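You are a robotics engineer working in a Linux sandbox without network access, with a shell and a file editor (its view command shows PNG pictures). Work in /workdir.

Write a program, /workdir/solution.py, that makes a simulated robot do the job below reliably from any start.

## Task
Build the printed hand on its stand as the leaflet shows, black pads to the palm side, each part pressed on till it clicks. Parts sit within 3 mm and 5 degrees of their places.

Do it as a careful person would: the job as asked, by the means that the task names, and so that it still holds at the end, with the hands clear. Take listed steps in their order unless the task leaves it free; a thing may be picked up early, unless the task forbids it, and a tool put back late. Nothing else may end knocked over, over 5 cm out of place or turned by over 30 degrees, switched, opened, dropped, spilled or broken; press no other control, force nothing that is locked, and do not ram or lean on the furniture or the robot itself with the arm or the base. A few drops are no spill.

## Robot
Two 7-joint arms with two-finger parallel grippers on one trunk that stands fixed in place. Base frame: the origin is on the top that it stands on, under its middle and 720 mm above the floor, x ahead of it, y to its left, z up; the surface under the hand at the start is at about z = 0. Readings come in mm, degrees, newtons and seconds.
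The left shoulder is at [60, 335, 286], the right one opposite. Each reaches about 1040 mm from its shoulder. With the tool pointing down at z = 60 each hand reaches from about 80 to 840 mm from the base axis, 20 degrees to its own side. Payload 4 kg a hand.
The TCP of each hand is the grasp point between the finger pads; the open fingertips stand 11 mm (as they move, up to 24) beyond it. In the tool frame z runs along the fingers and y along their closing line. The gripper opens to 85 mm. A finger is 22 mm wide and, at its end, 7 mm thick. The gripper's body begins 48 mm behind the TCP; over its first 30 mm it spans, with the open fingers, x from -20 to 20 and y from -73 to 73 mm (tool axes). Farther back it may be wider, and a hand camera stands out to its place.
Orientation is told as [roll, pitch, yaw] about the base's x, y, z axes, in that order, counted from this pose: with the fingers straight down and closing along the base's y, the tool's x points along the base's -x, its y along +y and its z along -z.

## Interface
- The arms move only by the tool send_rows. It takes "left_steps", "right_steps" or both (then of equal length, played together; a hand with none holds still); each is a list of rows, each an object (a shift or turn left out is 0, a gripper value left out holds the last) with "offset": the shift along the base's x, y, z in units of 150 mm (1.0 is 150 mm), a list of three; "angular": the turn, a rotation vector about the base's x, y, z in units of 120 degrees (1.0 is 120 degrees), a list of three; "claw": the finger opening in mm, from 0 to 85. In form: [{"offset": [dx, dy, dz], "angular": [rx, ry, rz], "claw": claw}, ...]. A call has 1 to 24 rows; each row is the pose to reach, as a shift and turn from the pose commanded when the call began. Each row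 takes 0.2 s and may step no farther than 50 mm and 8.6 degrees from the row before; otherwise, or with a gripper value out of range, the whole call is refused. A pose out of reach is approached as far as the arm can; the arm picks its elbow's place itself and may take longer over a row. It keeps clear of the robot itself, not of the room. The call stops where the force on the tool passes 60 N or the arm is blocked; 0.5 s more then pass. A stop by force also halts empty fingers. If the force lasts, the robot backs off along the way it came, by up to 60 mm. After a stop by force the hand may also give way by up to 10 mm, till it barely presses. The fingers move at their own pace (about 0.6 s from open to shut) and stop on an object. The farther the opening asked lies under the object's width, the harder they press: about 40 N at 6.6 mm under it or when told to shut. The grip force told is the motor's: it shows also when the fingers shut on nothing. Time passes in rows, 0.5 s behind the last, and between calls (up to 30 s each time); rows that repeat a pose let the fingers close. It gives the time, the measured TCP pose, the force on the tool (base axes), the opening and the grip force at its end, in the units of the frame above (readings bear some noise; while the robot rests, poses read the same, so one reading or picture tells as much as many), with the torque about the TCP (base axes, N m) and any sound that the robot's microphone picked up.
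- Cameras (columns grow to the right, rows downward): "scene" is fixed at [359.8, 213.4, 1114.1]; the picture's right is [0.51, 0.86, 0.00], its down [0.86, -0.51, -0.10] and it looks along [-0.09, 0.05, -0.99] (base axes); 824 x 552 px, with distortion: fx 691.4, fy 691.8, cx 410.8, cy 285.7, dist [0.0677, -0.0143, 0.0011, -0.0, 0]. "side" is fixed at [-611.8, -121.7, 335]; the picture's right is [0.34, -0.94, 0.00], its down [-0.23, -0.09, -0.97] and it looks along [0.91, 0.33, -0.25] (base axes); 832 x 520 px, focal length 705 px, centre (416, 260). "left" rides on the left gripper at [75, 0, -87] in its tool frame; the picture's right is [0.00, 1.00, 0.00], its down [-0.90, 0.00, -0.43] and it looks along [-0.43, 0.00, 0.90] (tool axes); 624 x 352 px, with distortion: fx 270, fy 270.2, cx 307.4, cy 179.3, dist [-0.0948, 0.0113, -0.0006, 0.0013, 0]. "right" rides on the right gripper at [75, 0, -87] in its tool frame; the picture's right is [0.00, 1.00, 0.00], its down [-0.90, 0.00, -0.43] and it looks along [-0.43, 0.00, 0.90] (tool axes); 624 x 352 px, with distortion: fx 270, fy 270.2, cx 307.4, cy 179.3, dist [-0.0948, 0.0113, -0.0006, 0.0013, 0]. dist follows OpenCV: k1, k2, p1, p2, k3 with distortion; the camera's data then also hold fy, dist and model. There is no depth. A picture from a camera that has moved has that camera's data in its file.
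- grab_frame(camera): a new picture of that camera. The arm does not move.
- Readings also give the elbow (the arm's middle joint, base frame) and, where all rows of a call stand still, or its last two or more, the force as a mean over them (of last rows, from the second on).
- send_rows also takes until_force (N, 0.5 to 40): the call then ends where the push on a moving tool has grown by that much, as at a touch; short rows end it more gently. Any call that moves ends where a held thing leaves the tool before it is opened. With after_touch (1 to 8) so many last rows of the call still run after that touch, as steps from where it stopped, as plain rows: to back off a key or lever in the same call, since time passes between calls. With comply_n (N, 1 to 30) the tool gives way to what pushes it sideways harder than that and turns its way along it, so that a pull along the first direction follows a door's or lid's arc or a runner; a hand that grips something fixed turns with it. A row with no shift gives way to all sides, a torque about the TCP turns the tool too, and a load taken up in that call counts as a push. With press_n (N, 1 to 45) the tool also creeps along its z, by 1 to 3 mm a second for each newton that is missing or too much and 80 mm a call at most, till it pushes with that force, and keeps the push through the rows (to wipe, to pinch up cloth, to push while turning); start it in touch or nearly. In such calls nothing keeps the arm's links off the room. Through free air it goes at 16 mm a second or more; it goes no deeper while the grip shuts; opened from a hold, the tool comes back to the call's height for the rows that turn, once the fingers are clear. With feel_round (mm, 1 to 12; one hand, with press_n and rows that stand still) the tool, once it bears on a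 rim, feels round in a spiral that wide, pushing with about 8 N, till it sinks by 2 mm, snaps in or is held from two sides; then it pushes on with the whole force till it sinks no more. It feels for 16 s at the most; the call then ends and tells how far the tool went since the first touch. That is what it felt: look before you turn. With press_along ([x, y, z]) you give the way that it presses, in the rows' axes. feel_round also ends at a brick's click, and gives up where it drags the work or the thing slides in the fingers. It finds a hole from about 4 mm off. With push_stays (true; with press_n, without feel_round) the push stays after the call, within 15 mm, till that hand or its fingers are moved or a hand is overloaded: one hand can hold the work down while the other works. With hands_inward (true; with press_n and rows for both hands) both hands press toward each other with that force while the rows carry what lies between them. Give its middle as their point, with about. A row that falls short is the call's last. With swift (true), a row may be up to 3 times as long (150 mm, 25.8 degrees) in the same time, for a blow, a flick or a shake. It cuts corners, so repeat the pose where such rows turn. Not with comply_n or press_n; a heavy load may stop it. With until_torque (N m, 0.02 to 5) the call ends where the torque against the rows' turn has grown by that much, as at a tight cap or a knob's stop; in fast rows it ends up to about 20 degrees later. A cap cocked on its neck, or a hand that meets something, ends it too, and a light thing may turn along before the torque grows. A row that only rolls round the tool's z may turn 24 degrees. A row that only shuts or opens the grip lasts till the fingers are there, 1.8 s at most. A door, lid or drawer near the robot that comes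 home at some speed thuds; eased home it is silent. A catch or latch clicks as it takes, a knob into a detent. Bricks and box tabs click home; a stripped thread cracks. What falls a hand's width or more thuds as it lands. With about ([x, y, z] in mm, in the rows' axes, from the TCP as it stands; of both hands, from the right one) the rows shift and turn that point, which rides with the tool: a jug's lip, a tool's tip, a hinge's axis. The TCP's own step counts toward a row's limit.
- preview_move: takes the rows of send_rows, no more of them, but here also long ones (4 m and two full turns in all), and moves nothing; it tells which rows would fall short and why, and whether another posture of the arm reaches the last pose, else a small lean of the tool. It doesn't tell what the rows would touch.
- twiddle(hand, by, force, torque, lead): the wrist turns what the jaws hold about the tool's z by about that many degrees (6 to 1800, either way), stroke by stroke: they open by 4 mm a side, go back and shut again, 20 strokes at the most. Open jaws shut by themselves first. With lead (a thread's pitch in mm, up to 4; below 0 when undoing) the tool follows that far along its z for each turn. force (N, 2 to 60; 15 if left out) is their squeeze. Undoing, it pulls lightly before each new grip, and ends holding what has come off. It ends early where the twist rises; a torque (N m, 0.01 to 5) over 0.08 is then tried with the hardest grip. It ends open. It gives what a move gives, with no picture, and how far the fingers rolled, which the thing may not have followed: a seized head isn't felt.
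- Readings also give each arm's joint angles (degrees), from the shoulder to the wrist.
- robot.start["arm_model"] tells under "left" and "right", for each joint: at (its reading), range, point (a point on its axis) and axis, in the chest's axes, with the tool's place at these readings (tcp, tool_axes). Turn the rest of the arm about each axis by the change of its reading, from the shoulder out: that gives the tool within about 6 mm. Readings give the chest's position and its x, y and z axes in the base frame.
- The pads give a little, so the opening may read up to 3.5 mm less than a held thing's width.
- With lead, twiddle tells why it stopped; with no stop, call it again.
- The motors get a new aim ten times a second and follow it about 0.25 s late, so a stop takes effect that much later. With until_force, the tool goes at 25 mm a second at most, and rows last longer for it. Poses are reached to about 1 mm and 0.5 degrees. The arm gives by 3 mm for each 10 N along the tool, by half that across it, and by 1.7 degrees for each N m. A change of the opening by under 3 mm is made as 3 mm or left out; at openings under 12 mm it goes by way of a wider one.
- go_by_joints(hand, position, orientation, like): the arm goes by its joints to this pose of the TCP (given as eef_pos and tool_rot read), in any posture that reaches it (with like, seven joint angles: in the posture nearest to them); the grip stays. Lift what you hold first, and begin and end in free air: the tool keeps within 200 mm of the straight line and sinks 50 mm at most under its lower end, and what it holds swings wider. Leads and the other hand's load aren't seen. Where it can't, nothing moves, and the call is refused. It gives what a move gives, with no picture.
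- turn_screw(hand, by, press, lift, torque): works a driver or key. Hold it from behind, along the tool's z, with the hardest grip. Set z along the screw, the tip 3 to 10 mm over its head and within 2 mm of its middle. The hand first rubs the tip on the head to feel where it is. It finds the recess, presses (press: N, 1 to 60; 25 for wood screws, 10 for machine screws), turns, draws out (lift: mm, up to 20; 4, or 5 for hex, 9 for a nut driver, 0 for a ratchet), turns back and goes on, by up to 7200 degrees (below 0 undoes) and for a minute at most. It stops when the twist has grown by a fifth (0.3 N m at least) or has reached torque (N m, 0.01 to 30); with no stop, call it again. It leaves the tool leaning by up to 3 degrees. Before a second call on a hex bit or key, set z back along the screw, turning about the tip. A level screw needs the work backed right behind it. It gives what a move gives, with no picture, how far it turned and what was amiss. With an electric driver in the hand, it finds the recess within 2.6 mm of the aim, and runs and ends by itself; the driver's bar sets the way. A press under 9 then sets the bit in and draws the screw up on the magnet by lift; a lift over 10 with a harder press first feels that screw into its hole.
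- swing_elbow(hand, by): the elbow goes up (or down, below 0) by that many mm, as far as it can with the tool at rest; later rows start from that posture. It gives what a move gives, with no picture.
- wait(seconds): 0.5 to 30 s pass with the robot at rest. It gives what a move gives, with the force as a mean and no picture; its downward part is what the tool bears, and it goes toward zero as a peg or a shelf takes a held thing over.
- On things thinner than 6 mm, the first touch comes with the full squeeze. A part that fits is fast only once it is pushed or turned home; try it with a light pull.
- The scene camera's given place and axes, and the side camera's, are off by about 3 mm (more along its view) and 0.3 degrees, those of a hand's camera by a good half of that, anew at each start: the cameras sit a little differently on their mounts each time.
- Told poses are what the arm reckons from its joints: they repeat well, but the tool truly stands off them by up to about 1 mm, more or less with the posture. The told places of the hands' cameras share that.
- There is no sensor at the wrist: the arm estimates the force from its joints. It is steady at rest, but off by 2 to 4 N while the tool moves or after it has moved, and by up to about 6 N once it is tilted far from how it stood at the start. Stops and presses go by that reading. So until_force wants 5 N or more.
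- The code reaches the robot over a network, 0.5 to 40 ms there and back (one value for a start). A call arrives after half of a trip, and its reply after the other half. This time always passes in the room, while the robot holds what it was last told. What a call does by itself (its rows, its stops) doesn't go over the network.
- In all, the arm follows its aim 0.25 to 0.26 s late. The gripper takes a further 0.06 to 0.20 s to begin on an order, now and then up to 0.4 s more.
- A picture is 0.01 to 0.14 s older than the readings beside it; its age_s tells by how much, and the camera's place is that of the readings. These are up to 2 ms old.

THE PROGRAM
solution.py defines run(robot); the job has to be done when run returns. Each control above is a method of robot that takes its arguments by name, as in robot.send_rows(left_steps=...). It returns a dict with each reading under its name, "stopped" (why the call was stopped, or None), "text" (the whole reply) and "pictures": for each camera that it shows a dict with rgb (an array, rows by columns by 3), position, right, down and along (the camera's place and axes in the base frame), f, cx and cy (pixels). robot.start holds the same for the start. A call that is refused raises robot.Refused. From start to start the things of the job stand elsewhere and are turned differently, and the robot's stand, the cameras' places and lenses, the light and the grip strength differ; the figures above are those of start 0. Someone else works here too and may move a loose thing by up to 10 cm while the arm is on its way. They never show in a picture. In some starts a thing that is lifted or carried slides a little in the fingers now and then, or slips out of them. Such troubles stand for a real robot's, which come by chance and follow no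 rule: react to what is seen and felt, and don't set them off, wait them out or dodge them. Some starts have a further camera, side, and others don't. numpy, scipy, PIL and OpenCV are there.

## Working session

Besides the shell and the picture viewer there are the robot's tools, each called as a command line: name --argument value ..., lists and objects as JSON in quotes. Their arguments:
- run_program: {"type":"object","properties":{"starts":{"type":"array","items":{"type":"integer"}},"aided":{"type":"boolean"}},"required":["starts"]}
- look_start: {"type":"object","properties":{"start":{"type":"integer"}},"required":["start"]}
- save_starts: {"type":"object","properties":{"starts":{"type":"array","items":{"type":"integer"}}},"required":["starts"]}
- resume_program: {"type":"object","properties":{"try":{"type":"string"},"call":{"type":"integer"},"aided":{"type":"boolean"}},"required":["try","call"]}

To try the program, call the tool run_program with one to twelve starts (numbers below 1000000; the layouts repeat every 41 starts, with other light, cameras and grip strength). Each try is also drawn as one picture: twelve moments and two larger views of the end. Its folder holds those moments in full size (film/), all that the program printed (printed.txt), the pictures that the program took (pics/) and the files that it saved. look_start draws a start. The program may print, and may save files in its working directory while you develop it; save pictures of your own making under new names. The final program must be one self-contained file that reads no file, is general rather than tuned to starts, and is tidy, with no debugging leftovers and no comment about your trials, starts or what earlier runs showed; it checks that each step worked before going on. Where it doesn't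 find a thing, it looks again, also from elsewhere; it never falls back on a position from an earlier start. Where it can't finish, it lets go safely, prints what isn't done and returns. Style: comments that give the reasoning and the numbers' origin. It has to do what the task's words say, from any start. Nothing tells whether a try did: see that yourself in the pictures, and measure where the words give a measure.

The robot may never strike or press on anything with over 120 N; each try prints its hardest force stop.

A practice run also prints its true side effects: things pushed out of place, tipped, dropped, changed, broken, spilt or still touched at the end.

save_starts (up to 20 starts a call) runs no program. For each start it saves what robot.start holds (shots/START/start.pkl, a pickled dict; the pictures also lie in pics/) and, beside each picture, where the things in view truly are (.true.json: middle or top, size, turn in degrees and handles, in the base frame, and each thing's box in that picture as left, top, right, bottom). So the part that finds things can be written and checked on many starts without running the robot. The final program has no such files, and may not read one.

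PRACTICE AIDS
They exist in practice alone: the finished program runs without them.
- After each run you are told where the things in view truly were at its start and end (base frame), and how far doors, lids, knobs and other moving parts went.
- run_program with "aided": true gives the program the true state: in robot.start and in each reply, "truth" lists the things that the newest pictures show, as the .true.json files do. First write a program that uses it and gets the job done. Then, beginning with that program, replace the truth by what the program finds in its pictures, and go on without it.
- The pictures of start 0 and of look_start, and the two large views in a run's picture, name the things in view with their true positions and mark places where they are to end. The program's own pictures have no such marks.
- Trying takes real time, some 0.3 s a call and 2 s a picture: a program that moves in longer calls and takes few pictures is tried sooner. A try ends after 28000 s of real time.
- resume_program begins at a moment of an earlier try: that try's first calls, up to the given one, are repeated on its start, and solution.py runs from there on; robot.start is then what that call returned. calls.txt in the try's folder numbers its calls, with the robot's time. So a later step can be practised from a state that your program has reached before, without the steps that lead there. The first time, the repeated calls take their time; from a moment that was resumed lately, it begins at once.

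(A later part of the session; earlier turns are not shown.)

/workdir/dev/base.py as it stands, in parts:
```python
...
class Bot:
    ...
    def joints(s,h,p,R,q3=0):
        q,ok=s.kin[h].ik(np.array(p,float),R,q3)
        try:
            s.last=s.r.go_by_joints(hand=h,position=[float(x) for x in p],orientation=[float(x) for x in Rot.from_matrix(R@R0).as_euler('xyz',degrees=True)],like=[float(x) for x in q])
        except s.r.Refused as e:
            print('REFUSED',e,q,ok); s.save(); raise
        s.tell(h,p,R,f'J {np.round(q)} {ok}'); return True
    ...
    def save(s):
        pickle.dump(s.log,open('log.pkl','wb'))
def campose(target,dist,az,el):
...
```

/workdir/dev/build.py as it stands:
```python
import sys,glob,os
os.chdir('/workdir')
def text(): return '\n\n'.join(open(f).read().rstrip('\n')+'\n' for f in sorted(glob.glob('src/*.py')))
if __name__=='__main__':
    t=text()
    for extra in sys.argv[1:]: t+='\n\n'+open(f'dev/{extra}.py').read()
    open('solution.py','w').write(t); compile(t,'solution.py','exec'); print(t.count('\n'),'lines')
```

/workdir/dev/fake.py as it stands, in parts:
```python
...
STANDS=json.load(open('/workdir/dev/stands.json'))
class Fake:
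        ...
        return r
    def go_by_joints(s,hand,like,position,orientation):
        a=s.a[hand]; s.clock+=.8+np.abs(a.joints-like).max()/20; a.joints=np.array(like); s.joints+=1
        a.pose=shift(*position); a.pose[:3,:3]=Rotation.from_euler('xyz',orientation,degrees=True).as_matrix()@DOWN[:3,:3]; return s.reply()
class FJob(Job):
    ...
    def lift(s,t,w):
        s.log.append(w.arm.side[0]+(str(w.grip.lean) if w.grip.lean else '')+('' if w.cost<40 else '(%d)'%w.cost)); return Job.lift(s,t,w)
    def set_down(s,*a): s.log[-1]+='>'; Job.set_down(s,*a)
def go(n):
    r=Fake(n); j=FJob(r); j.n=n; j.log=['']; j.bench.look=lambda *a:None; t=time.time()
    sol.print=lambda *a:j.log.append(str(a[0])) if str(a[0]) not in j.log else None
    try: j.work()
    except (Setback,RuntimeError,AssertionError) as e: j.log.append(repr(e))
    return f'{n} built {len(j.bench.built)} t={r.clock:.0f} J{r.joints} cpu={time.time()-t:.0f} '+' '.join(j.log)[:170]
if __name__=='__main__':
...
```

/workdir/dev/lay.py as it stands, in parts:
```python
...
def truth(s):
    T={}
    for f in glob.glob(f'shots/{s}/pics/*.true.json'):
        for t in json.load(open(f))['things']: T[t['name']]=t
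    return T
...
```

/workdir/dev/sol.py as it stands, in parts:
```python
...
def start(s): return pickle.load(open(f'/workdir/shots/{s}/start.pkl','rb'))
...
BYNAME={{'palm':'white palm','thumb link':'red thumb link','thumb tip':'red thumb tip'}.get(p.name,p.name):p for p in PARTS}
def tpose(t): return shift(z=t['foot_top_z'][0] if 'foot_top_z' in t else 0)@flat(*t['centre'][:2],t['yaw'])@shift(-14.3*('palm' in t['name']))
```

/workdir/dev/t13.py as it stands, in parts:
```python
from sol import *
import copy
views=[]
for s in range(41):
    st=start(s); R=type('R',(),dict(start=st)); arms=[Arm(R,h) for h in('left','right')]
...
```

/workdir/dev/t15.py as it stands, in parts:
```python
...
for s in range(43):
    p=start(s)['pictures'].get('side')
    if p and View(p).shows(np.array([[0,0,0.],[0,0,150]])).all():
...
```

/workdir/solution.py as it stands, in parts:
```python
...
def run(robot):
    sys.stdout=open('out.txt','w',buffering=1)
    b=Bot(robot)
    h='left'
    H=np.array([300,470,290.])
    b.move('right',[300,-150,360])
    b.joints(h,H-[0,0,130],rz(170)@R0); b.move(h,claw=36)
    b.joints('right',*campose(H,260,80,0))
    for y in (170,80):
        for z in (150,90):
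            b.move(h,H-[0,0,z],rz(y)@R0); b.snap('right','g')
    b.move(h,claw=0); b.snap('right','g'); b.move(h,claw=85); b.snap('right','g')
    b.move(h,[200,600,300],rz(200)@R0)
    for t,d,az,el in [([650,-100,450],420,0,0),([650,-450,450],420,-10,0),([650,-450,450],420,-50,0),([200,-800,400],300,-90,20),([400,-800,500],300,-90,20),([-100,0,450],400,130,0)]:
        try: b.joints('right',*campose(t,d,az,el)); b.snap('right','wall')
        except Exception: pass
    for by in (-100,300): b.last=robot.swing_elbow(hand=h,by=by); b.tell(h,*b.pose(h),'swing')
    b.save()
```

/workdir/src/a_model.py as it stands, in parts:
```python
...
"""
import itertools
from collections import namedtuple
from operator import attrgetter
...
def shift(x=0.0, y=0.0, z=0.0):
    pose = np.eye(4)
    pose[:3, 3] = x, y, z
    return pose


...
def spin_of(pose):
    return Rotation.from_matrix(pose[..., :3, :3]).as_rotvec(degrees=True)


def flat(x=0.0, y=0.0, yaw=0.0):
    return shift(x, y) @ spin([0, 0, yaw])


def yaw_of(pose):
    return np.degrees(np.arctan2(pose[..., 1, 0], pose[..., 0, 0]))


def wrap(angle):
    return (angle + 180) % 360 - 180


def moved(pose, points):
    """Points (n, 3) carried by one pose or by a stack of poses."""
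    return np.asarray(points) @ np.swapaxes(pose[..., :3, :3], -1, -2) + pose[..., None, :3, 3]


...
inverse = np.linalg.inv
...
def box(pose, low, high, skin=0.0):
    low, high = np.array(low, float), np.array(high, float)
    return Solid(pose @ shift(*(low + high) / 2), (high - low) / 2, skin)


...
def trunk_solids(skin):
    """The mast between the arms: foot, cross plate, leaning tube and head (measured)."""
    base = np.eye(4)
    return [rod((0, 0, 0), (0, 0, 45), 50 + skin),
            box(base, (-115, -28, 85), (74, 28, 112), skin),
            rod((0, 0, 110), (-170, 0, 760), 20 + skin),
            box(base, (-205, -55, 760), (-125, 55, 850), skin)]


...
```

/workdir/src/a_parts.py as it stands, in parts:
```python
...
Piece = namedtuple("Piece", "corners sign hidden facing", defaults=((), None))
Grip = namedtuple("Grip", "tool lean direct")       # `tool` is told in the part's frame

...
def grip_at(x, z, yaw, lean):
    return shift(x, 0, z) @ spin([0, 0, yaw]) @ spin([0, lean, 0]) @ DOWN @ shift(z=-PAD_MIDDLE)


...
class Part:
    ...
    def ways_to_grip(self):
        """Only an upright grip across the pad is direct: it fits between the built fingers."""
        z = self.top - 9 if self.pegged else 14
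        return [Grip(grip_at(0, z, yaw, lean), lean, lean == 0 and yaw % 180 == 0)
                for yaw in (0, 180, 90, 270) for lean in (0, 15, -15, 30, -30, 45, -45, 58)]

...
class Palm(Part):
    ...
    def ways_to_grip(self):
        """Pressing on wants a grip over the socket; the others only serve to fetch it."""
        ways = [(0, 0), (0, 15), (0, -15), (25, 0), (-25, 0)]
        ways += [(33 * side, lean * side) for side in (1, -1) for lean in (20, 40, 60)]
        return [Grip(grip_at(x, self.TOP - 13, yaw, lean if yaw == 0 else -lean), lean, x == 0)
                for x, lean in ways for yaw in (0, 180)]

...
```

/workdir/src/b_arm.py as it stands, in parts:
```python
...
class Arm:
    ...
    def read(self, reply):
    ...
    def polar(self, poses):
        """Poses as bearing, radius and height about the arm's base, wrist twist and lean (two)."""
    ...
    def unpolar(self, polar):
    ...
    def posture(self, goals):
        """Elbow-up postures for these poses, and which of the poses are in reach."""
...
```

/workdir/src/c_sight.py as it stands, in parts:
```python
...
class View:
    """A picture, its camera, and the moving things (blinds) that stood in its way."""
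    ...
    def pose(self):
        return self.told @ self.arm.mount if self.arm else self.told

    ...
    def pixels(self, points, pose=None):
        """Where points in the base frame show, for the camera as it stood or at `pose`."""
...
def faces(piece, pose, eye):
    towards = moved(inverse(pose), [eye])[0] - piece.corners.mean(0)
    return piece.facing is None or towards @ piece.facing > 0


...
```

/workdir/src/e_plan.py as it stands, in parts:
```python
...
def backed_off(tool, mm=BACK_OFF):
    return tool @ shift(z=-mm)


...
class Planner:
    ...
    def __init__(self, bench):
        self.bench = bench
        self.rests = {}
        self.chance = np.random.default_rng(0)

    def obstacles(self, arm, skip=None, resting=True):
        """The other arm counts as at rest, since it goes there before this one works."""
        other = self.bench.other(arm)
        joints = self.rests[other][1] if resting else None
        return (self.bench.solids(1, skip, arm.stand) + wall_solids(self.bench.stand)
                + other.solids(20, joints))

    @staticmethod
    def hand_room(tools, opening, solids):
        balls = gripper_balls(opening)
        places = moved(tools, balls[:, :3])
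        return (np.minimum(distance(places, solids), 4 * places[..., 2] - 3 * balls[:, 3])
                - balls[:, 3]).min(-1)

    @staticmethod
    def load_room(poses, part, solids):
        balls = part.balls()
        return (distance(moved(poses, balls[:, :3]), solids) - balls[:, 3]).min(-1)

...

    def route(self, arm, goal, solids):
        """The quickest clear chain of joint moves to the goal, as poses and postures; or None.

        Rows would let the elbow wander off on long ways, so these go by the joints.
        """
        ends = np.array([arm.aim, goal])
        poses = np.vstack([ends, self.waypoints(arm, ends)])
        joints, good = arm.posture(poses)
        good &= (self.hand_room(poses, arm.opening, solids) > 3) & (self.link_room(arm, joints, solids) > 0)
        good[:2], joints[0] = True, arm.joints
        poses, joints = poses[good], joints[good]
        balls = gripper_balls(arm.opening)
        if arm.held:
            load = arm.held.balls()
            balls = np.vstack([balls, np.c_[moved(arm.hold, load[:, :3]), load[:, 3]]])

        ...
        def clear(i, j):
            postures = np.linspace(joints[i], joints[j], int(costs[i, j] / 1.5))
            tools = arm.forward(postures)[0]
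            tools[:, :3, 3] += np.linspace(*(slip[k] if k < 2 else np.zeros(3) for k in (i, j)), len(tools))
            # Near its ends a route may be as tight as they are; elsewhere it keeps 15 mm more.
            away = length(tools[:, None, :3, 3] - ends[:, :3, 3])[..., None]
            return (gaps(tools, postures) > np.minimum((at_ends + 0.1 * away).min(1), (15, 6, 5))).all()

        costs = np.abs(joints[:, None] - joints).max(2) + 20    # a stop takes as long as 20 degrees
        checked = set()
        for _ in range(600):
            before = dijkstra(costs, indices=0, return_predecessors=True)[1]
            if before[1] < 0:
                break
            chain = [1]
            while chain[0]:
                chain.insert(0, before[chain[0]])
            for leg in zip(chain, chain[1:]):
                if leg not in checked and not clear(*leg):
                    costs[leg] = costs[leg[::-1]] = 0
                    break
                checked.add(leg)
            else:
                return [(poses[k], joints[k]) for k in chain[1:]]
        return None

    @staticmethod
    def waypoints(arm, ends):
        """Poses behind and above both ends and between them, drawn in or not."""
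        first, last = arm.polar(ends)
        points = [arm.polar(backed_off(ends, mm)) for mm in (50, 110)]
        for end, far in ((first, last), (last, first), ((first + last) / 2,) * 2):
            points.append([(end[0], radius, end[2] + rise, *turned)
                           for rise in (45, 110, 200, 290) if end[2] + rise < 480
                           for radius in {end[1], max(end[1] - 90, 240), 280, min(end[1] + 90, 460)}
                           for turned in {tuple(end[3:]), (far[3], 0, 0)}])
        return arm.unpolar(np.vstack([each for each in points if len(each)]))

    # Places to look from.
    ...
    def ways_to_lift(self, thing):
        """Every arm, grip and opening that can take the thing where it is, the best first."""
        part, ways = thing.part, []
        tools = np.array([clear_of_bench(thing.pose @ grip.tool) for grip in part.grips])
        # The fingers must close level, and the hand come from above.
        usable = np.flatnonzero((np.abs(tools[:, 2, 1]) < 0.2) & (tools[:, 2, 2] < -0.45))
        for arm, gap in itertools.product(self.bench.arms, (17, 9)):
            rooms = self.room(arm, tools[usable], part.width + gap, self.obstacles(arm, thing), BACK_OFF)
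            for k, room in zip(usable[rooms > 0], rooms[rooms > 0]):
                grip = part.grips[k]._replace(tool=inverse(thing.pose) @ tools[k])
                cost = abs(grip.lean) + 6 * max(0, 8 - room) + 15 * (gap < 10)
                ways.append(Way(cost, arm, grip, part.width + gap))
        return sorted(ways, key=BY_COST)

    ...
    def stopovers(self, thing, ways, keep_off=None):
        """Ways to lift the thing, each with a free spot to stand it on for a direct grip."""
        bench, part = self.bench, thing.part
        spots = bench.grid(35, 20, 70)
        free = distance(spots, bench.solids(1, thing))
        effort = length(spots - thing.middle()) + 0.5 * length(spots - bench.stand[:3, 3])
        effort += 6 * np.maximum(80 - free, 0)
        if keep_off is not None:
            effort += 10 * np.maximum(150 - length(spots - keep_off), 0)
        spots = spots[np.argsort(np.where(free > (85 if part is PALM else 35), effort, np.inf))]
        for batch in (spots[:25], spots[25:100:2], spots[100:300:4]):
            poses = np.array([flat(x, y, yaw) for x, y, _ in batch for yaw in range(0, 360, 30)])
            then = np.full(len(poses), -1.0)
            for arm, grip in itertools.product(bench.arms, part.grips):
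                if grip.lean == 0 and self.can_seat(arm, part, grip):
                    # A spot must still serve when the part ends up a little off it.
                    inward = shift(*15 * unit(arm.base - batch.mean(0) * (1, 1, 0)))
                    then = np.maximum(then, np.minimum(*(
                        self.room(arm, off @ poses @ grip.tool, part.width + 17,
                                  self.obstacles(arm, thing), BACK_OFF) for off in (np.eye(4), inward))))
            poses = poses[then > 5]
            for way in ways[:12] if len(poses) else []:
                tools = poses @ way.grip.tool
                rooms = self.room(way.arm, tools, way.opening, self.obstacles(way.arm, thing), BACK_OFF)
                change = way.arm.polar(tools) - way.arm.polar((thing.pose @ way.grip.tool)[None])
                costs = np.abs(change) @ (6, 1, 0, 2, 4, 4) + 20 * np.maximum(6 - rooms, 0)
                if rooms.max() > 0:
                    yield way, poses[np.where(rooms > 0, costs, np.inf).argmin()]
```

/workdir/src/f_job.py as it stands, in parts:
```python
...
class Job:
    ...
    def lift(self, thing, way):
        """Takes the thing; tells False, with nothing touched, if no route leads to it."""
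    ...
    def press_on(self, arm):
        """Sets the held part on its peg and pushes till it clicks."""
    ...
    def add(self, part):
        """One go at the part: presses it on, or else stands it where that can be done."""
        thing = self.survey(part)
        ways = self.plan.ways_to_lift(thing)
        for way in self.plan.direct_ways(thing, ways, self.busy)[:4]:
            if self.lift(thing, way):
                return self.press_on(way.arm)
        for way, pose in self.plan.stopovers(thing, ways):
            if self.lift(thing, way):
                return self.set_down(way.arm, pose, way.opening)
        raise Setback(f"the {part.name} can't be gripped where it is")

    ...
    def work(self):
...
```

View /workdir/v/m.png

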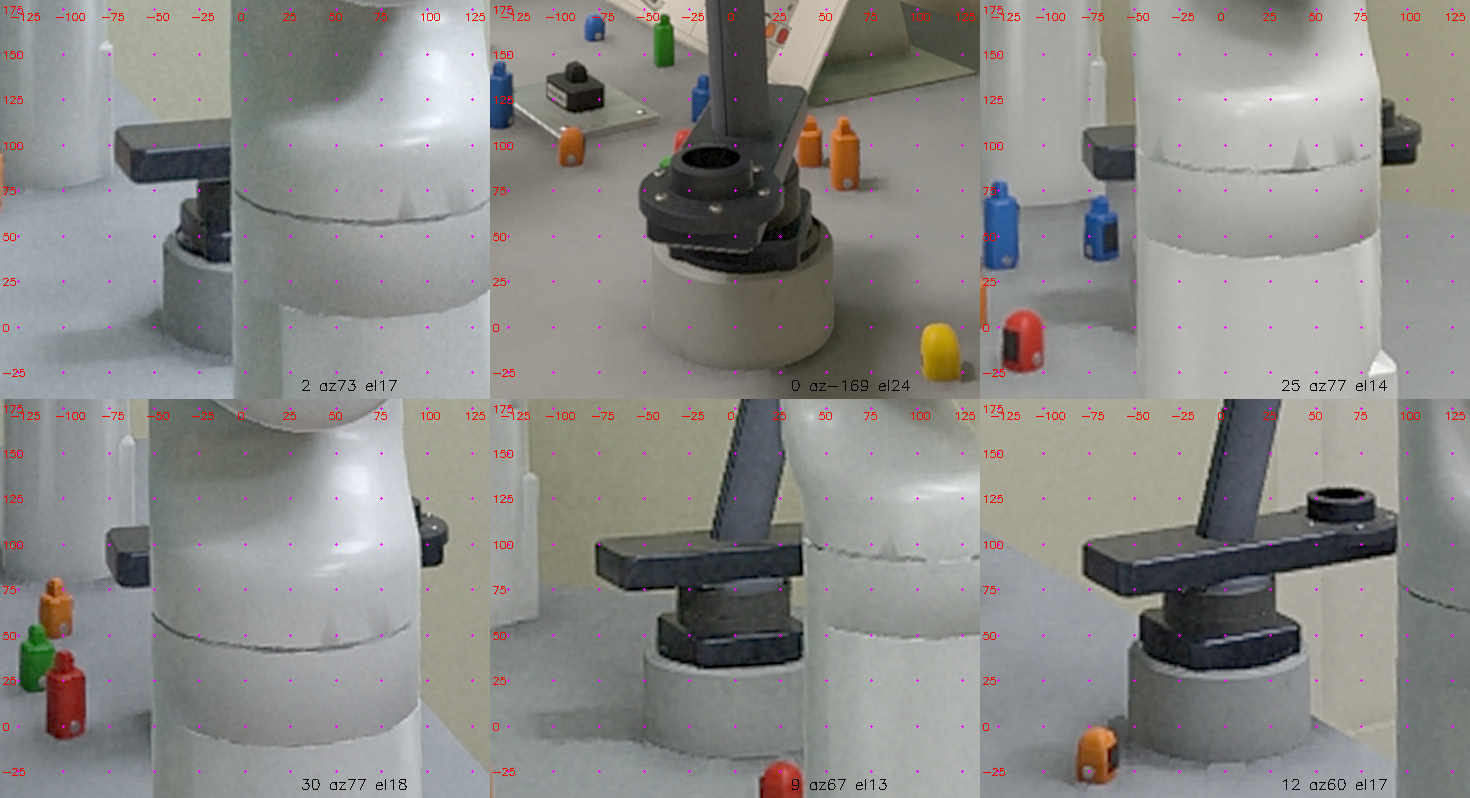

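```bash
cd /workdir && python - <<'E'
def sub(f,*pairs):
    s=open(f).read()
    for a,b in zip(pairs[::2],pairs[1::2]):
        assert a in s,(f,a); s=s.replace(a,b)
    open(f,'w').write(s)
open('dev/ed.py','w').write('''def sub(f,*pairs):
    f='/workdir/'+f; s=open(f).read()
    for a,b in zip(pairs[::2],pairs[1::2]):
        assert a in s,(f,a); s=s.replace(a,b)
    open(f,'w').write(s)
def cut(f,a,b,new):
    f='/workdir/'+f; s=open(f).read(); i=s.index(a); j=s.index(b,i) if b else len(s)
    open(f,'w').write(s[:i]+new+s[j:])
''')
sub('src/a_model.py','''            box(base, (-115, -28, 85), (74, 28, 112), skin),
''','''            box(base, (-115, -28, 85), (74, 28, 110), skin),
            box(base, (-115, -36, 85), (-45, 36, 122), skin),
''','import itertools\n','import copy\nimport itertools\n')
sub('src/a_parts.py','''        z = self.top - 9 if self.pegged else 14
        return [Grip(grip_at(0, z, yaw, lean), lean, lean == 0 and yaw % 180 == 0)
                for yaw in (0, 180, 90, 270) for lean in (0, 15, -15, 30, -30, 45, -45, 58)]''',
'''        z = max(14, (self.top - 9) * self.pegged)       # the fingers end above its foot
        return [Grip(grip_at(0, z, yaw, lean), lean, min(yaw % 90, -yaw % 90), lean == 0 and yaw % 180 == 0)
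                for yaw in range(0, 360, 15) for lean in (0, 15, -15, 30, -30, 45, -45, 58, -58)]''',
'"tool lean direct")       #','"tool lean skew direct")  #','else -lean), lean, x == 0)','else -lean), lean, 0, x == 0)')
sub('src/e_plan.py','cost = abs(grip.lean) + 6 * max(0, 8 - room) + 15 * (gap < 10)','cost = abs(grip.lean) + 40 * (grip.skew > 0) + 6 * max(0, 8 - room) + 15 * (gap < 12)',
'(17, 9)):','(17, 10)):',
'''    def route(self, arm, goal, solids):''','''    def route(self, arm, goal, solids, care=1.0):''',
'''np.minimum((at_ends + 0.1 * away).min(1), (15, 6, 5))).all()''','''np.minimum((at_ends + 0.1 * care * away).min(1), (15 * care, 6, 5 * care))).all()''',
'''                return [(poses[k], joints[k]) for k in chain[1:]]
        return None
''','''                return [(poses[k], joints[k]) for k in chain[1:]]
        return self.route(arm, goal, solids, 0.3) if care == 1 else None

    def can_carry(self, thing, way, goal):
        """Whether there will be a route to the goal once the thing is lifted."""
        solids = self.obstacles(way.arm, thing)
        arm = copy.copy(way.arm)
        arm.aim = backed_off(thing.pose @ way.grip.tool)
        arm.joints, arm.opening = arm.posture(arm.aim[None])[0][0], thing.part.width
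        arm.held, arm.hold = thing.part, inverse(way.grip.tool)
        return self.route(arm, goal, solids) is not None
''','range(600)','range(300)')
sub('src/f_job.py','''            if self.lift(thing, way):
                return self.press_on(way.arm)''','''            goal = shift(z=part.hover) @ way.arm.stand @ part.seat @ way.grip.tool
            if self.plan.can_carry(thing, way, goal) and self.lift(thing, way):
                return self.press_on(way.arm)''','''            if self.lift(thing, way):
                return self.set_down''','''            if self.plan.can_carry(thing, way, backed_off(pose @ way.grip.tool)) and self.lift(thing, way):
                return self.set_down''')
sub('dev/fake.py',"+('' if w.cost<40 else '(%d)'%w.cost)","+('s%d'%w.grip.skew if w.grip.skew else '')+('' if w.cost<90 else '(%d)'%w.cost)","+' '.join(j.log)[:170]","+' '.join(x for x in j.log if len(x)>1)[:170]")
E
export OMP_NUM_THREADS=1 OPENBLAS_NUM_THREADS=1; timeout 570 python dev/why.py $(seq 0 40)
```

```text
0 built 15 t=467 J59 cpu=8 r-15> l-45> r-15>
1 built 15 t=526 J72 cpu=12 l-30s45> r-15> r30> l-15> r-15>
2 built 15 t=500 J67 cpu=11 l> l-15> l-15>
3 built 15 t=498 J69 cpu=10 l> r-15> r-45> r-15>
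4 built 15 t=512 J68 cpu=11 ls45> r-15> l-15> l-15>
5 built 15 t=585 J82 cpu=13 r-30> l15> l> r-15> l-15> r15>
6 built 15 t=526 J77 cpu=11 r20> l15> l30>
7 built 15 t=476 J67 cpu=11 r-30> r-30> l-15> r-15> r15>
8 built 15 t=601 J87 cpu=11 l15 l> l-15> l> l-15> l-30>
9 built 15 t=501 J63 cpu=12 l15> l15> l-15> l15> l-15>
10 built 15 t=552 J74 cpu=11 l15 r-15s45> l-45> l-15> r-15s30>
11 built 15 t=567 J79 cpu=12 r15> r-15> r-15> l-15>
12 built 15 t=511 J73 cpu=11 l30> l15>
13 built 15 t=461 J57 cpu=13 l15> l30> r15>
14 built 15 t=513 J70 cpu=10 l15 r-15> l30> r-30> r-15s45>
15 built 15 t=568 J87 cpu=14 l-15> r-15> l30> r-30s30>
16 built 15 t=511 J71 cpu=12 l-15 r-15> l30> l-15> r30>
17 built 15 t=533 J71 cpu=9 r-30s30> r15> r-15> l15>
18 built 15 t=487 J62 cpu=11 l-15> l-15> r-15> l-30>
19 built 15 t=562 J79 cpu=11 r-30> l-30> l-15> r-30> l30>
20 built 15 t=485 J59 cpu=12 r15> r-15> l-30>
21 built 15 t=538 J81 cpu=12 l30> l> r-30> l-15>
22 built 15 t=607 J89 cpu=15 ls30> r-30> l-15> r-30>
23 built 15 t=519 J72 cpu=9 r-15> r-15> l-15>
24 built 15 t=509 J65 cpu=13 l-15> l> l-15> r-45>
25 built 15 t=484 J65 cpu=8 l-15> r-15> r-15s15(91)>
26 built 2 t=153 J26 cpu=31 r15> r> r> r> r> r>! Setback('the right arm finds no way to its rest')
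27 built 15 t=485 J53 cpu=11 r-15 l-15> l15> l-15>
28 built 15 t=591 J92 cpu=16 r30> l-15> l-15> r-15> l15>
29 built 15 t=589 J90 cpu=14 l15 r-15> l> r-30(92)> r-15> l15> l-30>
30 built 15 t=566 J78 cpu=17 l-15 l30> r-30> l-15> l15> ls30> r-15>
31 built 15 t=542 J64 cpu=23 l> l-15> r-30> r-15! r-15! l15s15>
32 built 15 t=490 J69 cpu=12 l15 l-15> l-15> l-30>
33 built 15 t=504 J64 cpu=11 r-15> l30> l15> l30s45>
34 built 15 t=537 J86 cpu=11 l15 l> r-15> l-15> l-45> l-45>
35 built 15 t=525 J72 cpu=16 r-15> l-15> l-15> l-30> l-30> l-15>
36 built 15 t=457 J59 cpu=8 r-15>
37 the long orange link can't be gripped where it is 2 [-34. -67.  68.]
   l r269 tw82 | l r269 tw-98 | r r544 tw-22 | r r544 tw158
38 built 15 t=437 J58 cpu=10 l15> l>
39 built 15 t=544 J71 cpu=15 l15> r-15> r15> ls15>
40 built 15 t=578 J79 cpu=14 r-30> l> l-15> ls45> l-30> l> r-15>
```

```bash
cd /workdir && python - <<'E'
import sys; sys.path.insert(0,'dev')
from ed import *
sub('src/e_plan.py','''        poses = np.vstack([ends, self.waypoints(arm, ends)])
''','''        poses = np.vstack([ends, self.waypoints(arm, ends, 0 if care == 1 else 250)])
''','''    @staticmethod
    def waypoints(arm, ends):
        """Poses behind and above both ends and between them, drawn in or not."""
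''','''    def waypoints(self, arm, ends, scattered):
        """Poses behind and above both ends and between them, and so many more by chance."""
''','''        return arm.unpolar(np.vstack([each for each in points if len(each)]))
''','''        points.append(np.linspace(first, last, scattered) + self.chance.normal(
            (0, 0, 80, 0, 0, 0), (12, 90, 80, 50, 12, 12), (scattered, 6)))
        return arm.unpolar(np.vstack([each for each in points if len(each)]))
''','''        effort += 6 * np.maximum(80 - free, 0)
''','''        effort += 6 * np.maximum(80 - free, 0) + 5 * np.maximum(140 - spots[:, 0], 0)   # before the mast
''','''        checked = set()
        for _ in range(300):''','''        costs[costs > (np.inf if care == 1 else 110)] = 0       # a maze is crossed in short legs
        checked = set()
        for _ in range(int(300 / care)):''')
E
cat > dev/hook.py <<'E'
# ---- development hook
import pickle, sys, time, traceback
np.set_printoptions(suppress=True,precision=1,linewidth=200)
_TN={'palm':'white palm','thumb link':'red thumb link','thumb tip':'red thumb tip'}
class _Spy:
    def __init__(s,r):
        s._r=r; s.start=r.start; s.Refused=r.Refused; s.n=0; s.log=[]; s.T={}; s.tag=''; s.clock=0; s._note(r.start); s.extra={}
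    def _note(s,r):
        for t in r.get('truth') or []: s.T[t['name']]=t
        s.clock=r.get('clock',s.clock)
    def __getattr__(s,name):
        f=getattr(s._r,name)
        def call(**k):
            s.n+=1
            try: r=f(**k)
            except s.Refused as e:
                _p('REFUSED',name,e,k if name=='go_by_joints' else ''); s.log.append((s.n,name,k,str(e),s.tag,{})); raise
            s._note(r); c={a:b for a,b in r.items() if a not in('pictures','text')}; c['T']=dict(s.T)
            if name=='grab_frame': c['cam']={a:b for a,b in r['pictures'][k['camera']].items() if a!='rgb'}
            s.log.append((s.n,name,k,c,s.tag,{a.side:(a.pose,a.mount,a.stand,a.hold,a.held and a.held.name,a.opening) for a in _J.bench.arms}))
            odd={a:b for a,b in c.items() if b and not a.startswith(('left_','right_','chest','clock','truth','stopped in','T','cam','left joints','right joints'))}
            if odd and 'as much as' not in str(odd): _p('  reply',name,str(odd)[:260])
            return r
        return call
def _p(*a): print(f'[{_S.n} {_S.clock:.0f}]',*a,file=_out,flush=True)
def _err(part,pose):
    t=_S.T.get(_TN.get(part.name,part.name))
    if not t: return ''
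    c=moved(pose,[(14.3*(part is PALM),0,part.height/2)])[0]
    return f"err{(c-t['centre'])@pose[:3,:3]} yaw{wrap(yaw_of(pose)-t['yaw']):.0f} tilt{np.degrees(np.arccos(min(1,pose[2,2]))):.0f}/{t['tilt']}"
def _wrap(cls,name,after):
    f=getattr(cls,name)
    def g(self,*a,**k):
        old=_S.tag; _S.tag=name
        try: r=f(self,*a,**k)
        except Setback as e:
            if name in('add','get_bearings'): _p('SETBACK',e)
            raise
        finally: _S.tag=old
        m=after(self,r,*a)
        if m: _p(name,m)
        return r
    setattr(cls,name,g)
def _six(p): return np.r_[p[:3,3],spin_of(p)]
_fit=fit
def fit(*a,**k):
    global _F
    _F=_fit(*a,**k); return _F
def _things(j): return ' '.join((t.part.name.replace(' ','_') if t.part else t.colour)+'?'+str(t.pose[:2,3].round()) for t in j.bench.things if not t.sure)+f' sure {sum(t.sure for t in j.bench.things)}+{len(j.bench.built)}'
def _surv(j,r,part):
    if part is PALM:
        for t in j.bench.things:
            if t.sure: _p('   ',t.part.name,_err(t.part,t.pose),len(t.eyes))
    return part.name+' '+_things(j)
_wrap(Job,'calibrate',lambda j,r,arm,*a:f"{arm.side} mount {_six(arm.mount).round(2).tolist()} stand {_six(arm.stand).round(2).tolist()} leaflet {_six(inverse(flat(*_S.T['leaflet']['centre'][:2],_S.T['leaflet']['yaw']))@j.bench.leaflet) if 'leaflet' in _S.T else ''} {_things(j)}")
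_wrap(Job,'survey',_surv)
_wrap(Job,'inspect',lambda j,r,*a:f'{r} {j.busy and j.busy.side} '+_things(j))
_wrap(Job,'search',lambda j,r,*a:f'{r} {len(j.bench.unseen)} '+_things(j))
_wrap(Job,'recheck',lambda j,r,arm,t:f'{_err(t.part,t.pose)} {_F[2:]}')
_wrap(Job,'measure_hold',lambda j,r,arm:f'{_err(arm.held,arm.pose@arm.hold)} {_F[2:]} change {r:.1f} hold {arm.hold[:3,3]} w{arm.opening}')
_wrap(Job,'lift',lambda j,r,t,w:f'{r} {t.part.name} {w.arm.side} lean{w.grip.lean} skew{w.grip.skew} open{w.opening} cost{w.cost:.0f} w{w.arm.opening}')
_wrap(Job,'set_down',lambda j,r,*a:_things(j))
_wrap(Job,'press_on',lambda j,r,arm:f'{j.bench.built[-1].name} {_err(j.bench.built[-1],arm.stand@j.bench.built[-1].seat)}')
_wrap(Job,'add',lambda *a:None)
def _at(a,r,*x):
    if a.held and _S.tag=='press_on': return f"{r} at {(inverse(a.stand@a.held.seat)@a.pose@a.hold)[:3,3]} F{_S.log[-1][3][a.side+'_wrist_force']}"
_wrap(Arm,'touch',_at); _wrap(Arm,'press',_at)
def run(robot):
    global _S,_J,_out
    _out=open('out.txt','w'); _S=_Spy(robot); _J=Job(_S); t=time.time()
    try: _J.work()
    except BaseException as e: traceback.print_exc(file=_out); print('CRASH',repr(e))
    print('built',len(_J.bench.built),'clock',_S.clock,'real',round(time.time()-t),'cpu',round(time.process_time()))
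    pickle.dump(_S.log,open('log.pkl','wb')); pickle.dump({k:v for k,v in robot.start.items()},open('start.pkl','wb')); _out.close()
E
export OMP_NUM_THREADS=1 OPENBLAS_NUM_THREADS=1; timeout 570 python dev/why.py 26 37 31 15; python dev/build.py hook
cat > dev/smoke.py <<'E'
# runs the real Job on the fake robot with stale pictures, only to catch coding errors
from fake import *
class F2(Fake):
    def grab_frame(s,camera):
        p=dict(s.start['pictures'][camera])
        if camera!='scene':
            a=s.a[camera]; c=a.pose@a.camera
            for k,n in enumerate(('right','down','along','position')): p[n]=c[:3,k]
            v=View(p); im=np.full((352,624,3),110,np.uint8); x,y,yaw=STANDS[str(s.n)]; S=flat(x,y,yaw)
            items=[(STAND[:1],S,(170,)*3),([STAND[1]._replace(sign=1)],S,(20,)*3)]
            C=dict(red=(150,25,20),orange=(200,85,20),yellow=(200,150,20),green=(30,110,25),blue=(25,60,130),white=(210,210,210))
            items+=[(BYNAME[n].pieces,tpose(t),C[BYNAME[n].colour]) for n,t in truth(s.n).items() if n in BYNAME]
            for pcs,P,col in items:
                for pc in pcs:
                    px=v.pixels(moved(P,pc.corners))
                    if faces(pc,P,c[:3,3]) and np.abs(px).max()<2000: cv2.fillConvexPoly(im,cv2.convexHull((px*16).astype(np.int32)),col if pc.sign>0 else (20,20,20),shift=4)
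            p['rgb']=im
        return {'pictures':{camera:p}}
r=F2(12); r.n=12; r.width=26
exec(open('/workdir/dev/hook.py').read().replace("'out.txt'","'/tmp/out.txt'").replace("'log.pkl'","'/tmp/l'").replace("'start.pkl'","'/tmp/s'"),sol.__dict__)
sol.run(r)
E
python dev/smoke.py; cut -c1-220 /tmp/out.txt | tail -40
```

```text
26 the left arm finds no way to its rest 130 [  12. -172.  180.]
   l r266 tw87 | l r266 tw-93 | r r519 tw-23 | r r519 tw157
37 built 15 t=457 J68 cpu=9 r15 l-30> l-15s15(91)> r-15>
31 built 15 t=519 J62 cpu=15 l> l-15> r-30> r-15>
15 built 15 t=567 J87 cpu=11 l30> r-15> l30> r-30s30>
1646 lines
CRASH ValueError('The truth value of an array with more than one element is ambiguous. Use a.any() or a.all()')
built 0 clock 0.0 real 0 cpu 1
Traceback (most recent call last):
  File "<string>", line 71, in run
  File "/workdir/src/f_job.py", line 268, in work
    self.get_bearings()
    ~~~~~~~~~~~~~~~~~^^
  File "/workdir/src/f_job.py", line 47, in get_bearings
    arm.move(arm.line(shift(z=max(0, 350 - arm.aim[2, 3])) @ arm.aim), WIDE)
    ~~~~~~~~^^^^^^^^^^^^^^^^^^^^^^^^^^^^^^^^^^^^^^^^^^^^^^^^^^^^^^^^^^^^^^^^
  File "/workdir/src/b_arm.py", line 156, in move
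    ended = self.send(poses, opening)
  File "/workdir/src/b_arm.py", line 142, in send
    reply = self.robot.send_rows(**{self.side + "_steps": rows}, **options)
  File "<string>", line 21, in call
ValueError: The truth value of an array with more than one element is ambiguous. Use a.any() or a.all()
```

```bash
cd /workdir && wc -l src/* && python - <<'E'
import sys; sys.path.insert(0,'dev')
from ed import *
sub('dev/hook.py',"if b and not a.startswith","if b is not None and not a.startswith")
sub('src/e_plan.py','''        self.rests = {}
''','''        self.rests = {}
        self.trails = {arm.side: [] for arm in bench.arms}      # waypoints that have served lately
''','''                return [(poses[k], joints[k]) for k in chain[1:]]
''','''                self.trails[arm.side] = self.trails[arm.side][-24:] + list(poses[chain[:-1]])
                return [(poses[k], joints[k]) for k in chain[1:]]
''','''        points = [arm.polar(backed_off(ends, mm)) for mm in (50, 110)]
''','''        points = [arm.polar(np.array([*backed_off(ends, 50), *backed_off(ends, 110), *self.trails[arm.side]]))]
''')
E
export OMP_NUM_THREADS=1 OPENBLAS_NUM_THREADS=1; (timeout 570 python dev/why.py 26 &  python dev/smoke.py; wait); cut -c1-220 /tmp/out.txt | head -50
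```

```text
  199 src/a_model.py
  131 src/a_parts.py
  194 src/b_arm.py
  313 src/c_sight.py
  176 src/d_bench.py
  260 src/e_plan.py
  285 src/f_job.py
 1558 total
Setback: the palm isn't in the fingers as it was.
CRASH RuntimeError('still holding')
built 0 clock 0.0 real 37 cpu 37
26 built 15 t=662 J102 cpu=42 r15> l-15> r-30> r-15s15> l45> l58> l! l! l! r-15s30> l>
[20 0] calibrate left mount [0.01, 0.13, 0.65, 0.09, 0.0, -0.03] stand [267.03, 46.99, 0.02, -0.0, -0.0, -91.97] leaflet  red?[ 392. -309.] thumb_link?[336. 151.] orange?[ 221. -372.] orange?[ 163. -233.] orange_fingerti
[33 0] calibrate right mount [0.03, 0.19, 0.55, 0.13, -0.01, -0.01] stand [267.03, 46.99, 0.02, -0.0, -0.0, -92.03] leaflet  red?[ 392. -309.] orange?[ 221. -372.] orange?[ 163. -233.] short_yellow_link?[184. -90.] green
[36 0] inspect True right red?[ 392. -309.] long_orange_link?[ 221. -365.] orange?[ 163. -233.] green_fingertip?[298. 281.] blue?[ 326. -218.] blue?[ 281. -203.] blue?[286. 353.] blue?[ 274. -171.] blue?[ 318. -193.] ora
[38 0] inspect True right red?[ 392. -309.] long_orange_link?[ 221. -366.] orange?[ 163. -233.] green_fingertip?[298. 281.] blue?[ 326. -218.] blue?[ 281. -203.] blue?[286. 353.] blue?[ 274. -171.] blue?[ 318. -193.] ora
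[40 0] inspect True right red?[ 392. -309.] long_orange_link?[ 221. -366.] orange?[ 163. -233.] green_fingertip?[298. 281.] blue?[ 326. -218.] blue?[ 281. -203.] blue?[286. 353.] blue?[ 274. -171.] blue?[ 318. -193.] ora
[42 0] inspect True right red?[ 392. -309.] orange?[ 163. -233.] green?[304. 226.] blue?[ 326. -218.] blue?[ 281. -203.] blue?[286. 353.] blue?[ 274. -171.] blue?[ 318. -193.] orange?[ 172. -215.] red?[ 386. -288.] yello
[45 0] inspect True left red?[ 392. -309.] orange?[ 163. -233.] green?[304. 226.] blue?[ 326. -218.] blue?[ 281. -203.] blue?[300. 358.] blue?[ 274. -171.] blue?[ 318. -193.] orange?[ 172. -215.] red?[ 386. -288.] yellow
[47 0] inspect True left red?[ 392. -309.] orange?[ 163. -233.] blue?[ 326. -218.] blue?[ 281. -203.] blue_fingertip?[290. 358.] blue?[ 274. -171.] blue?[ 318. -193.] orange?[ 172. -215.] red?[ 386. -288.] yellow?[ 194. 
[49 0] inspect True left red?[ 392. -309.] orange?[ 163. -233.] blue?[ 326. -218.] blue?[ 281. -203.] blue_fingertip?[290. 358.] blue?[ 274. -171.] blue?[ 318. -193.] orange?[ 172. -215.] red?[ 386. -288.] yellow?[ 194. 
[51 0] search True 176 red?[ 392. -309.] orange?[ 163. -233.] blue?[ 326. -218.] blue?[ 281. -203.] blue?[ 274. -171.] blue?[ 318. -193.] orange?[ 172. -215.] red?[ 386. -288.] yellow?[ 194. -104.] red?[329. 136.] yellow
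[53 0] inspect True left red?[ 392. -309.] orange?[ 163. -233.] blue?[ 326. -218.] blue?[ 281. -203.] blue?[ 274. -171.] blue?[ 318. -193.] orange?[ 172. -215.] red?[ 386. -288.] yellow?[ 194. -104.] red?[329. 136.] yell
[55 0] inspect True left red?[ 392. -309.] orange?[ 163. -233.] blue?[ 326. -218.] blue?[ 281. -203.] blue?[ 274. -171.] blue?[ 318. -193.] orange?[ 172. -215.] red?[ 386. -288.] yellow?[ 194. -104.] red?[329. 136.] yell
[57 0] inspect True left red?[ 392. -309.] orange?[ 163. -233.] blue?[ 326. -218.] blue?[ 281. -203.] blue?[ 274. -171.] blue?[ 318. -193.] orange?[ 172. -215.] red?[ 386. -288.] yellow?[ 194. -104.] red?[329. 136.] yell
[59 0] inspect True left red?[ 392. -309.] orange?[ 163. -233.] blue?[ 326. -218.] blue?[ 281. -203.] blue?[ 274. -171.] blue?[ 318. -193.] orange?[ 172. -215.] red?[ 386. -288.] yellow?[ 194. -104.] red?[329. 136.] yell
[61 0] inspect True left red?[ 392. -309.] orange?[ 163. -233.] blue?[ 326. -218.] blue?[ 281. -203.] blue?[ 274. -171.] blue?[ 318. -193.] orange?[ 172. -215.] red?[ 386. -288.] yellow?[ 194. -104.] red?[329. 136.] yell
[63 0] inspect True left red?[ 392. -309.] orange?[ 163. -233.] blue?[ 326. -218.] blue?[ 281. -203.] blue?[ 274. -171.] blue?[ 318. -193.] orange?[ 172. -215.] red?[ 386. -288.] yellow?[ 194. -104.] red?[329. 136.] yell
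[65 0] inspect True left red?[ 392. -309.] orange?[ 163. -233.] blue?[ 326. -218.] blue?[ 281. -203.] blue?[ 274. -171.] blue?[ 318. -193.] orange?[ 172. -215.] red?[ 386. -288.] yellow?[ 194. -104.] red?[329. 136.] yell
[67 0] search True 169 red?[ 392. -309.] orange?[ 163. -233.] blue?[ 326. -218.] blue?[ 281. -203.] blue?[ 274. -171.] blue?[ 318. -193.] orange?[ 172. -215.] red?[ 386. -288.] yellow?[ 194. -104.] red?[329. 136.] yellow
[69 0] inspect True left red?[ 392. -309.] orange?[ 163. -233.] blue?[ 326. -218.] blue?[ 281. -203.] blue?[ 274. -171.] blue?[ 318. -193.] orange?[ 172. -215.] red?[ 386. -288.] yellow?[ 194. -104.] red?[329. 136.] yell
[71 0] inspect True left red?[ 392. -309.] orange?[ 163. -233.] blue?[ 326. -218.] blue?[ 281. -203.] blue?[ 274. -171.] blue?[ 318. -193.] orange?[ 172. -215.] red?[ 386. -288.] yellow?[ 194. -104.] red?[329. 136.] yell
[73 0] inspect True left red?[ 392. -309.] orange?[ 163. -233.] blue?[ 326. -218.] blue?[ 281. -203.] blue?[ 274. -171.] blue?[ 318. -193.] orange?[ 172. -215.] red?[ 386. -288.] yellow?[ 194. -104.] red?[329. 136.] yell
[75 0] inspect True left red?[ 392. -309.] orange?[ 163. -233.] blue?[ 326. -218.] blue?[ 281. -203.] blue?[ 274. -171.] blue?[ 318. -193.] orange?[ 172. -215.] red?[ 386. -288.] yellow?[ 194. -104.] red?[329. 136.] yell
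[77 0] inspect True left red?[ 392. -309.] orange?[ 163. -233.] blue?[ 326. -218.] blue?[ 281. -203.] blue?[ 274. -171.] blue?[ 318. -193.] orange?[ 172. -215.] red?[ 386. -288.] yellow?[ 194. -104.] red?[329. 136.] yell
[79 0] inspect True left red?[ 392. -309.] orange?[ 163. -233.] blue?[ 326. -218.] blue?[ 281. -203.] blue?[ 274. -171.] blue?[ 318. -193.] orange?[ 172. -215.] red?[ 386. -288.] yellow?[ 194. -104.] red?[329. 136.] yell
[81 0] inspect True left red?[ 392. -309.] orange?[ 163. -233.] blue?[ 326. -218.] blue?[ 281. -203.] blue?[ 274. -171.] blue?[ 318. -193.] orange?[ 172. -215.] red?[ 386. -288.] yellow?[ 194. -104.] red?[329. 136.] yell
[83 0] search True 168 red?[ 392. -309.] orange?[ 163. -233.] blue?[ 326. -218.] blue?[ 281. -203.] blue?[ 274. -171.] blue?[ 318. -193.] orange?[ 172. -215.] red?[ 386. -288.] yellow?[ 194. -104.] red?[329. 136.] yellow
[85 0] inspect True left red?[ 392. -309.] orange?[ 163. -233.] blue?[ 326. -218.] blue?[ 281. -203.] blue?[ 274. -171.] blue?[ 318. -193.] orange?[ 172. -215.] red?[ 386. -288.] yellow?[ 194. -104.] red?[329. 136.] yell
[88 0] inspect True left red?[ 392. -309.] orange?[ 163. -233.] blue?[ 326. -218.] blue?[ 281. -203.] blue?[ 274. -171.] blue?[ 318. -193.] orange?[ 172. -215.] red?[ 386. -288.] yellow?[ 194. -104.] red?[329. 136.] yell
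[88 0]     thumb link  2
[88 0]     long orange link  4
[88 0]     orange fingertip  3
[88 0]     long yellow link  2
[88 0]     yellow fingertip  3
[88 0]     short yellow link  2
[88 0]     short green link  2
[88 0]     long green link  2
[88 0]     blue fingertip  3
[88 0]     green fingertip  2
[88 0]     palm  2
[88 0] survey palm red?[ 392. -309.] orange?[ 163. -233.] blue?[ 326. -218.] blue?[ 281. -203.] blue?[ 274. -171.] blue?[ 318. -193.] orange?[ 172. -215.] red?[ 386. -288.] yellow?[ 194. -104.] red?[329. 136.] yellow?[19
[92 0] recheck  (160, 0)
[94 0] recheck  (160, 0)
[96 0] lift True palm left lean0 skew0 open43 cost3 w26
[99 0] SETBACK the palm isn't in the fingers as it was
Traceback (most recent call last):
  File "/workdir/src/f_job.py", line 274, in work
    self.add(part)
    ~~~~~~~~^^^^^^
  File "<string>", line 35, in g
  File "/workdir/src/f_job.py", line 254, in add
```

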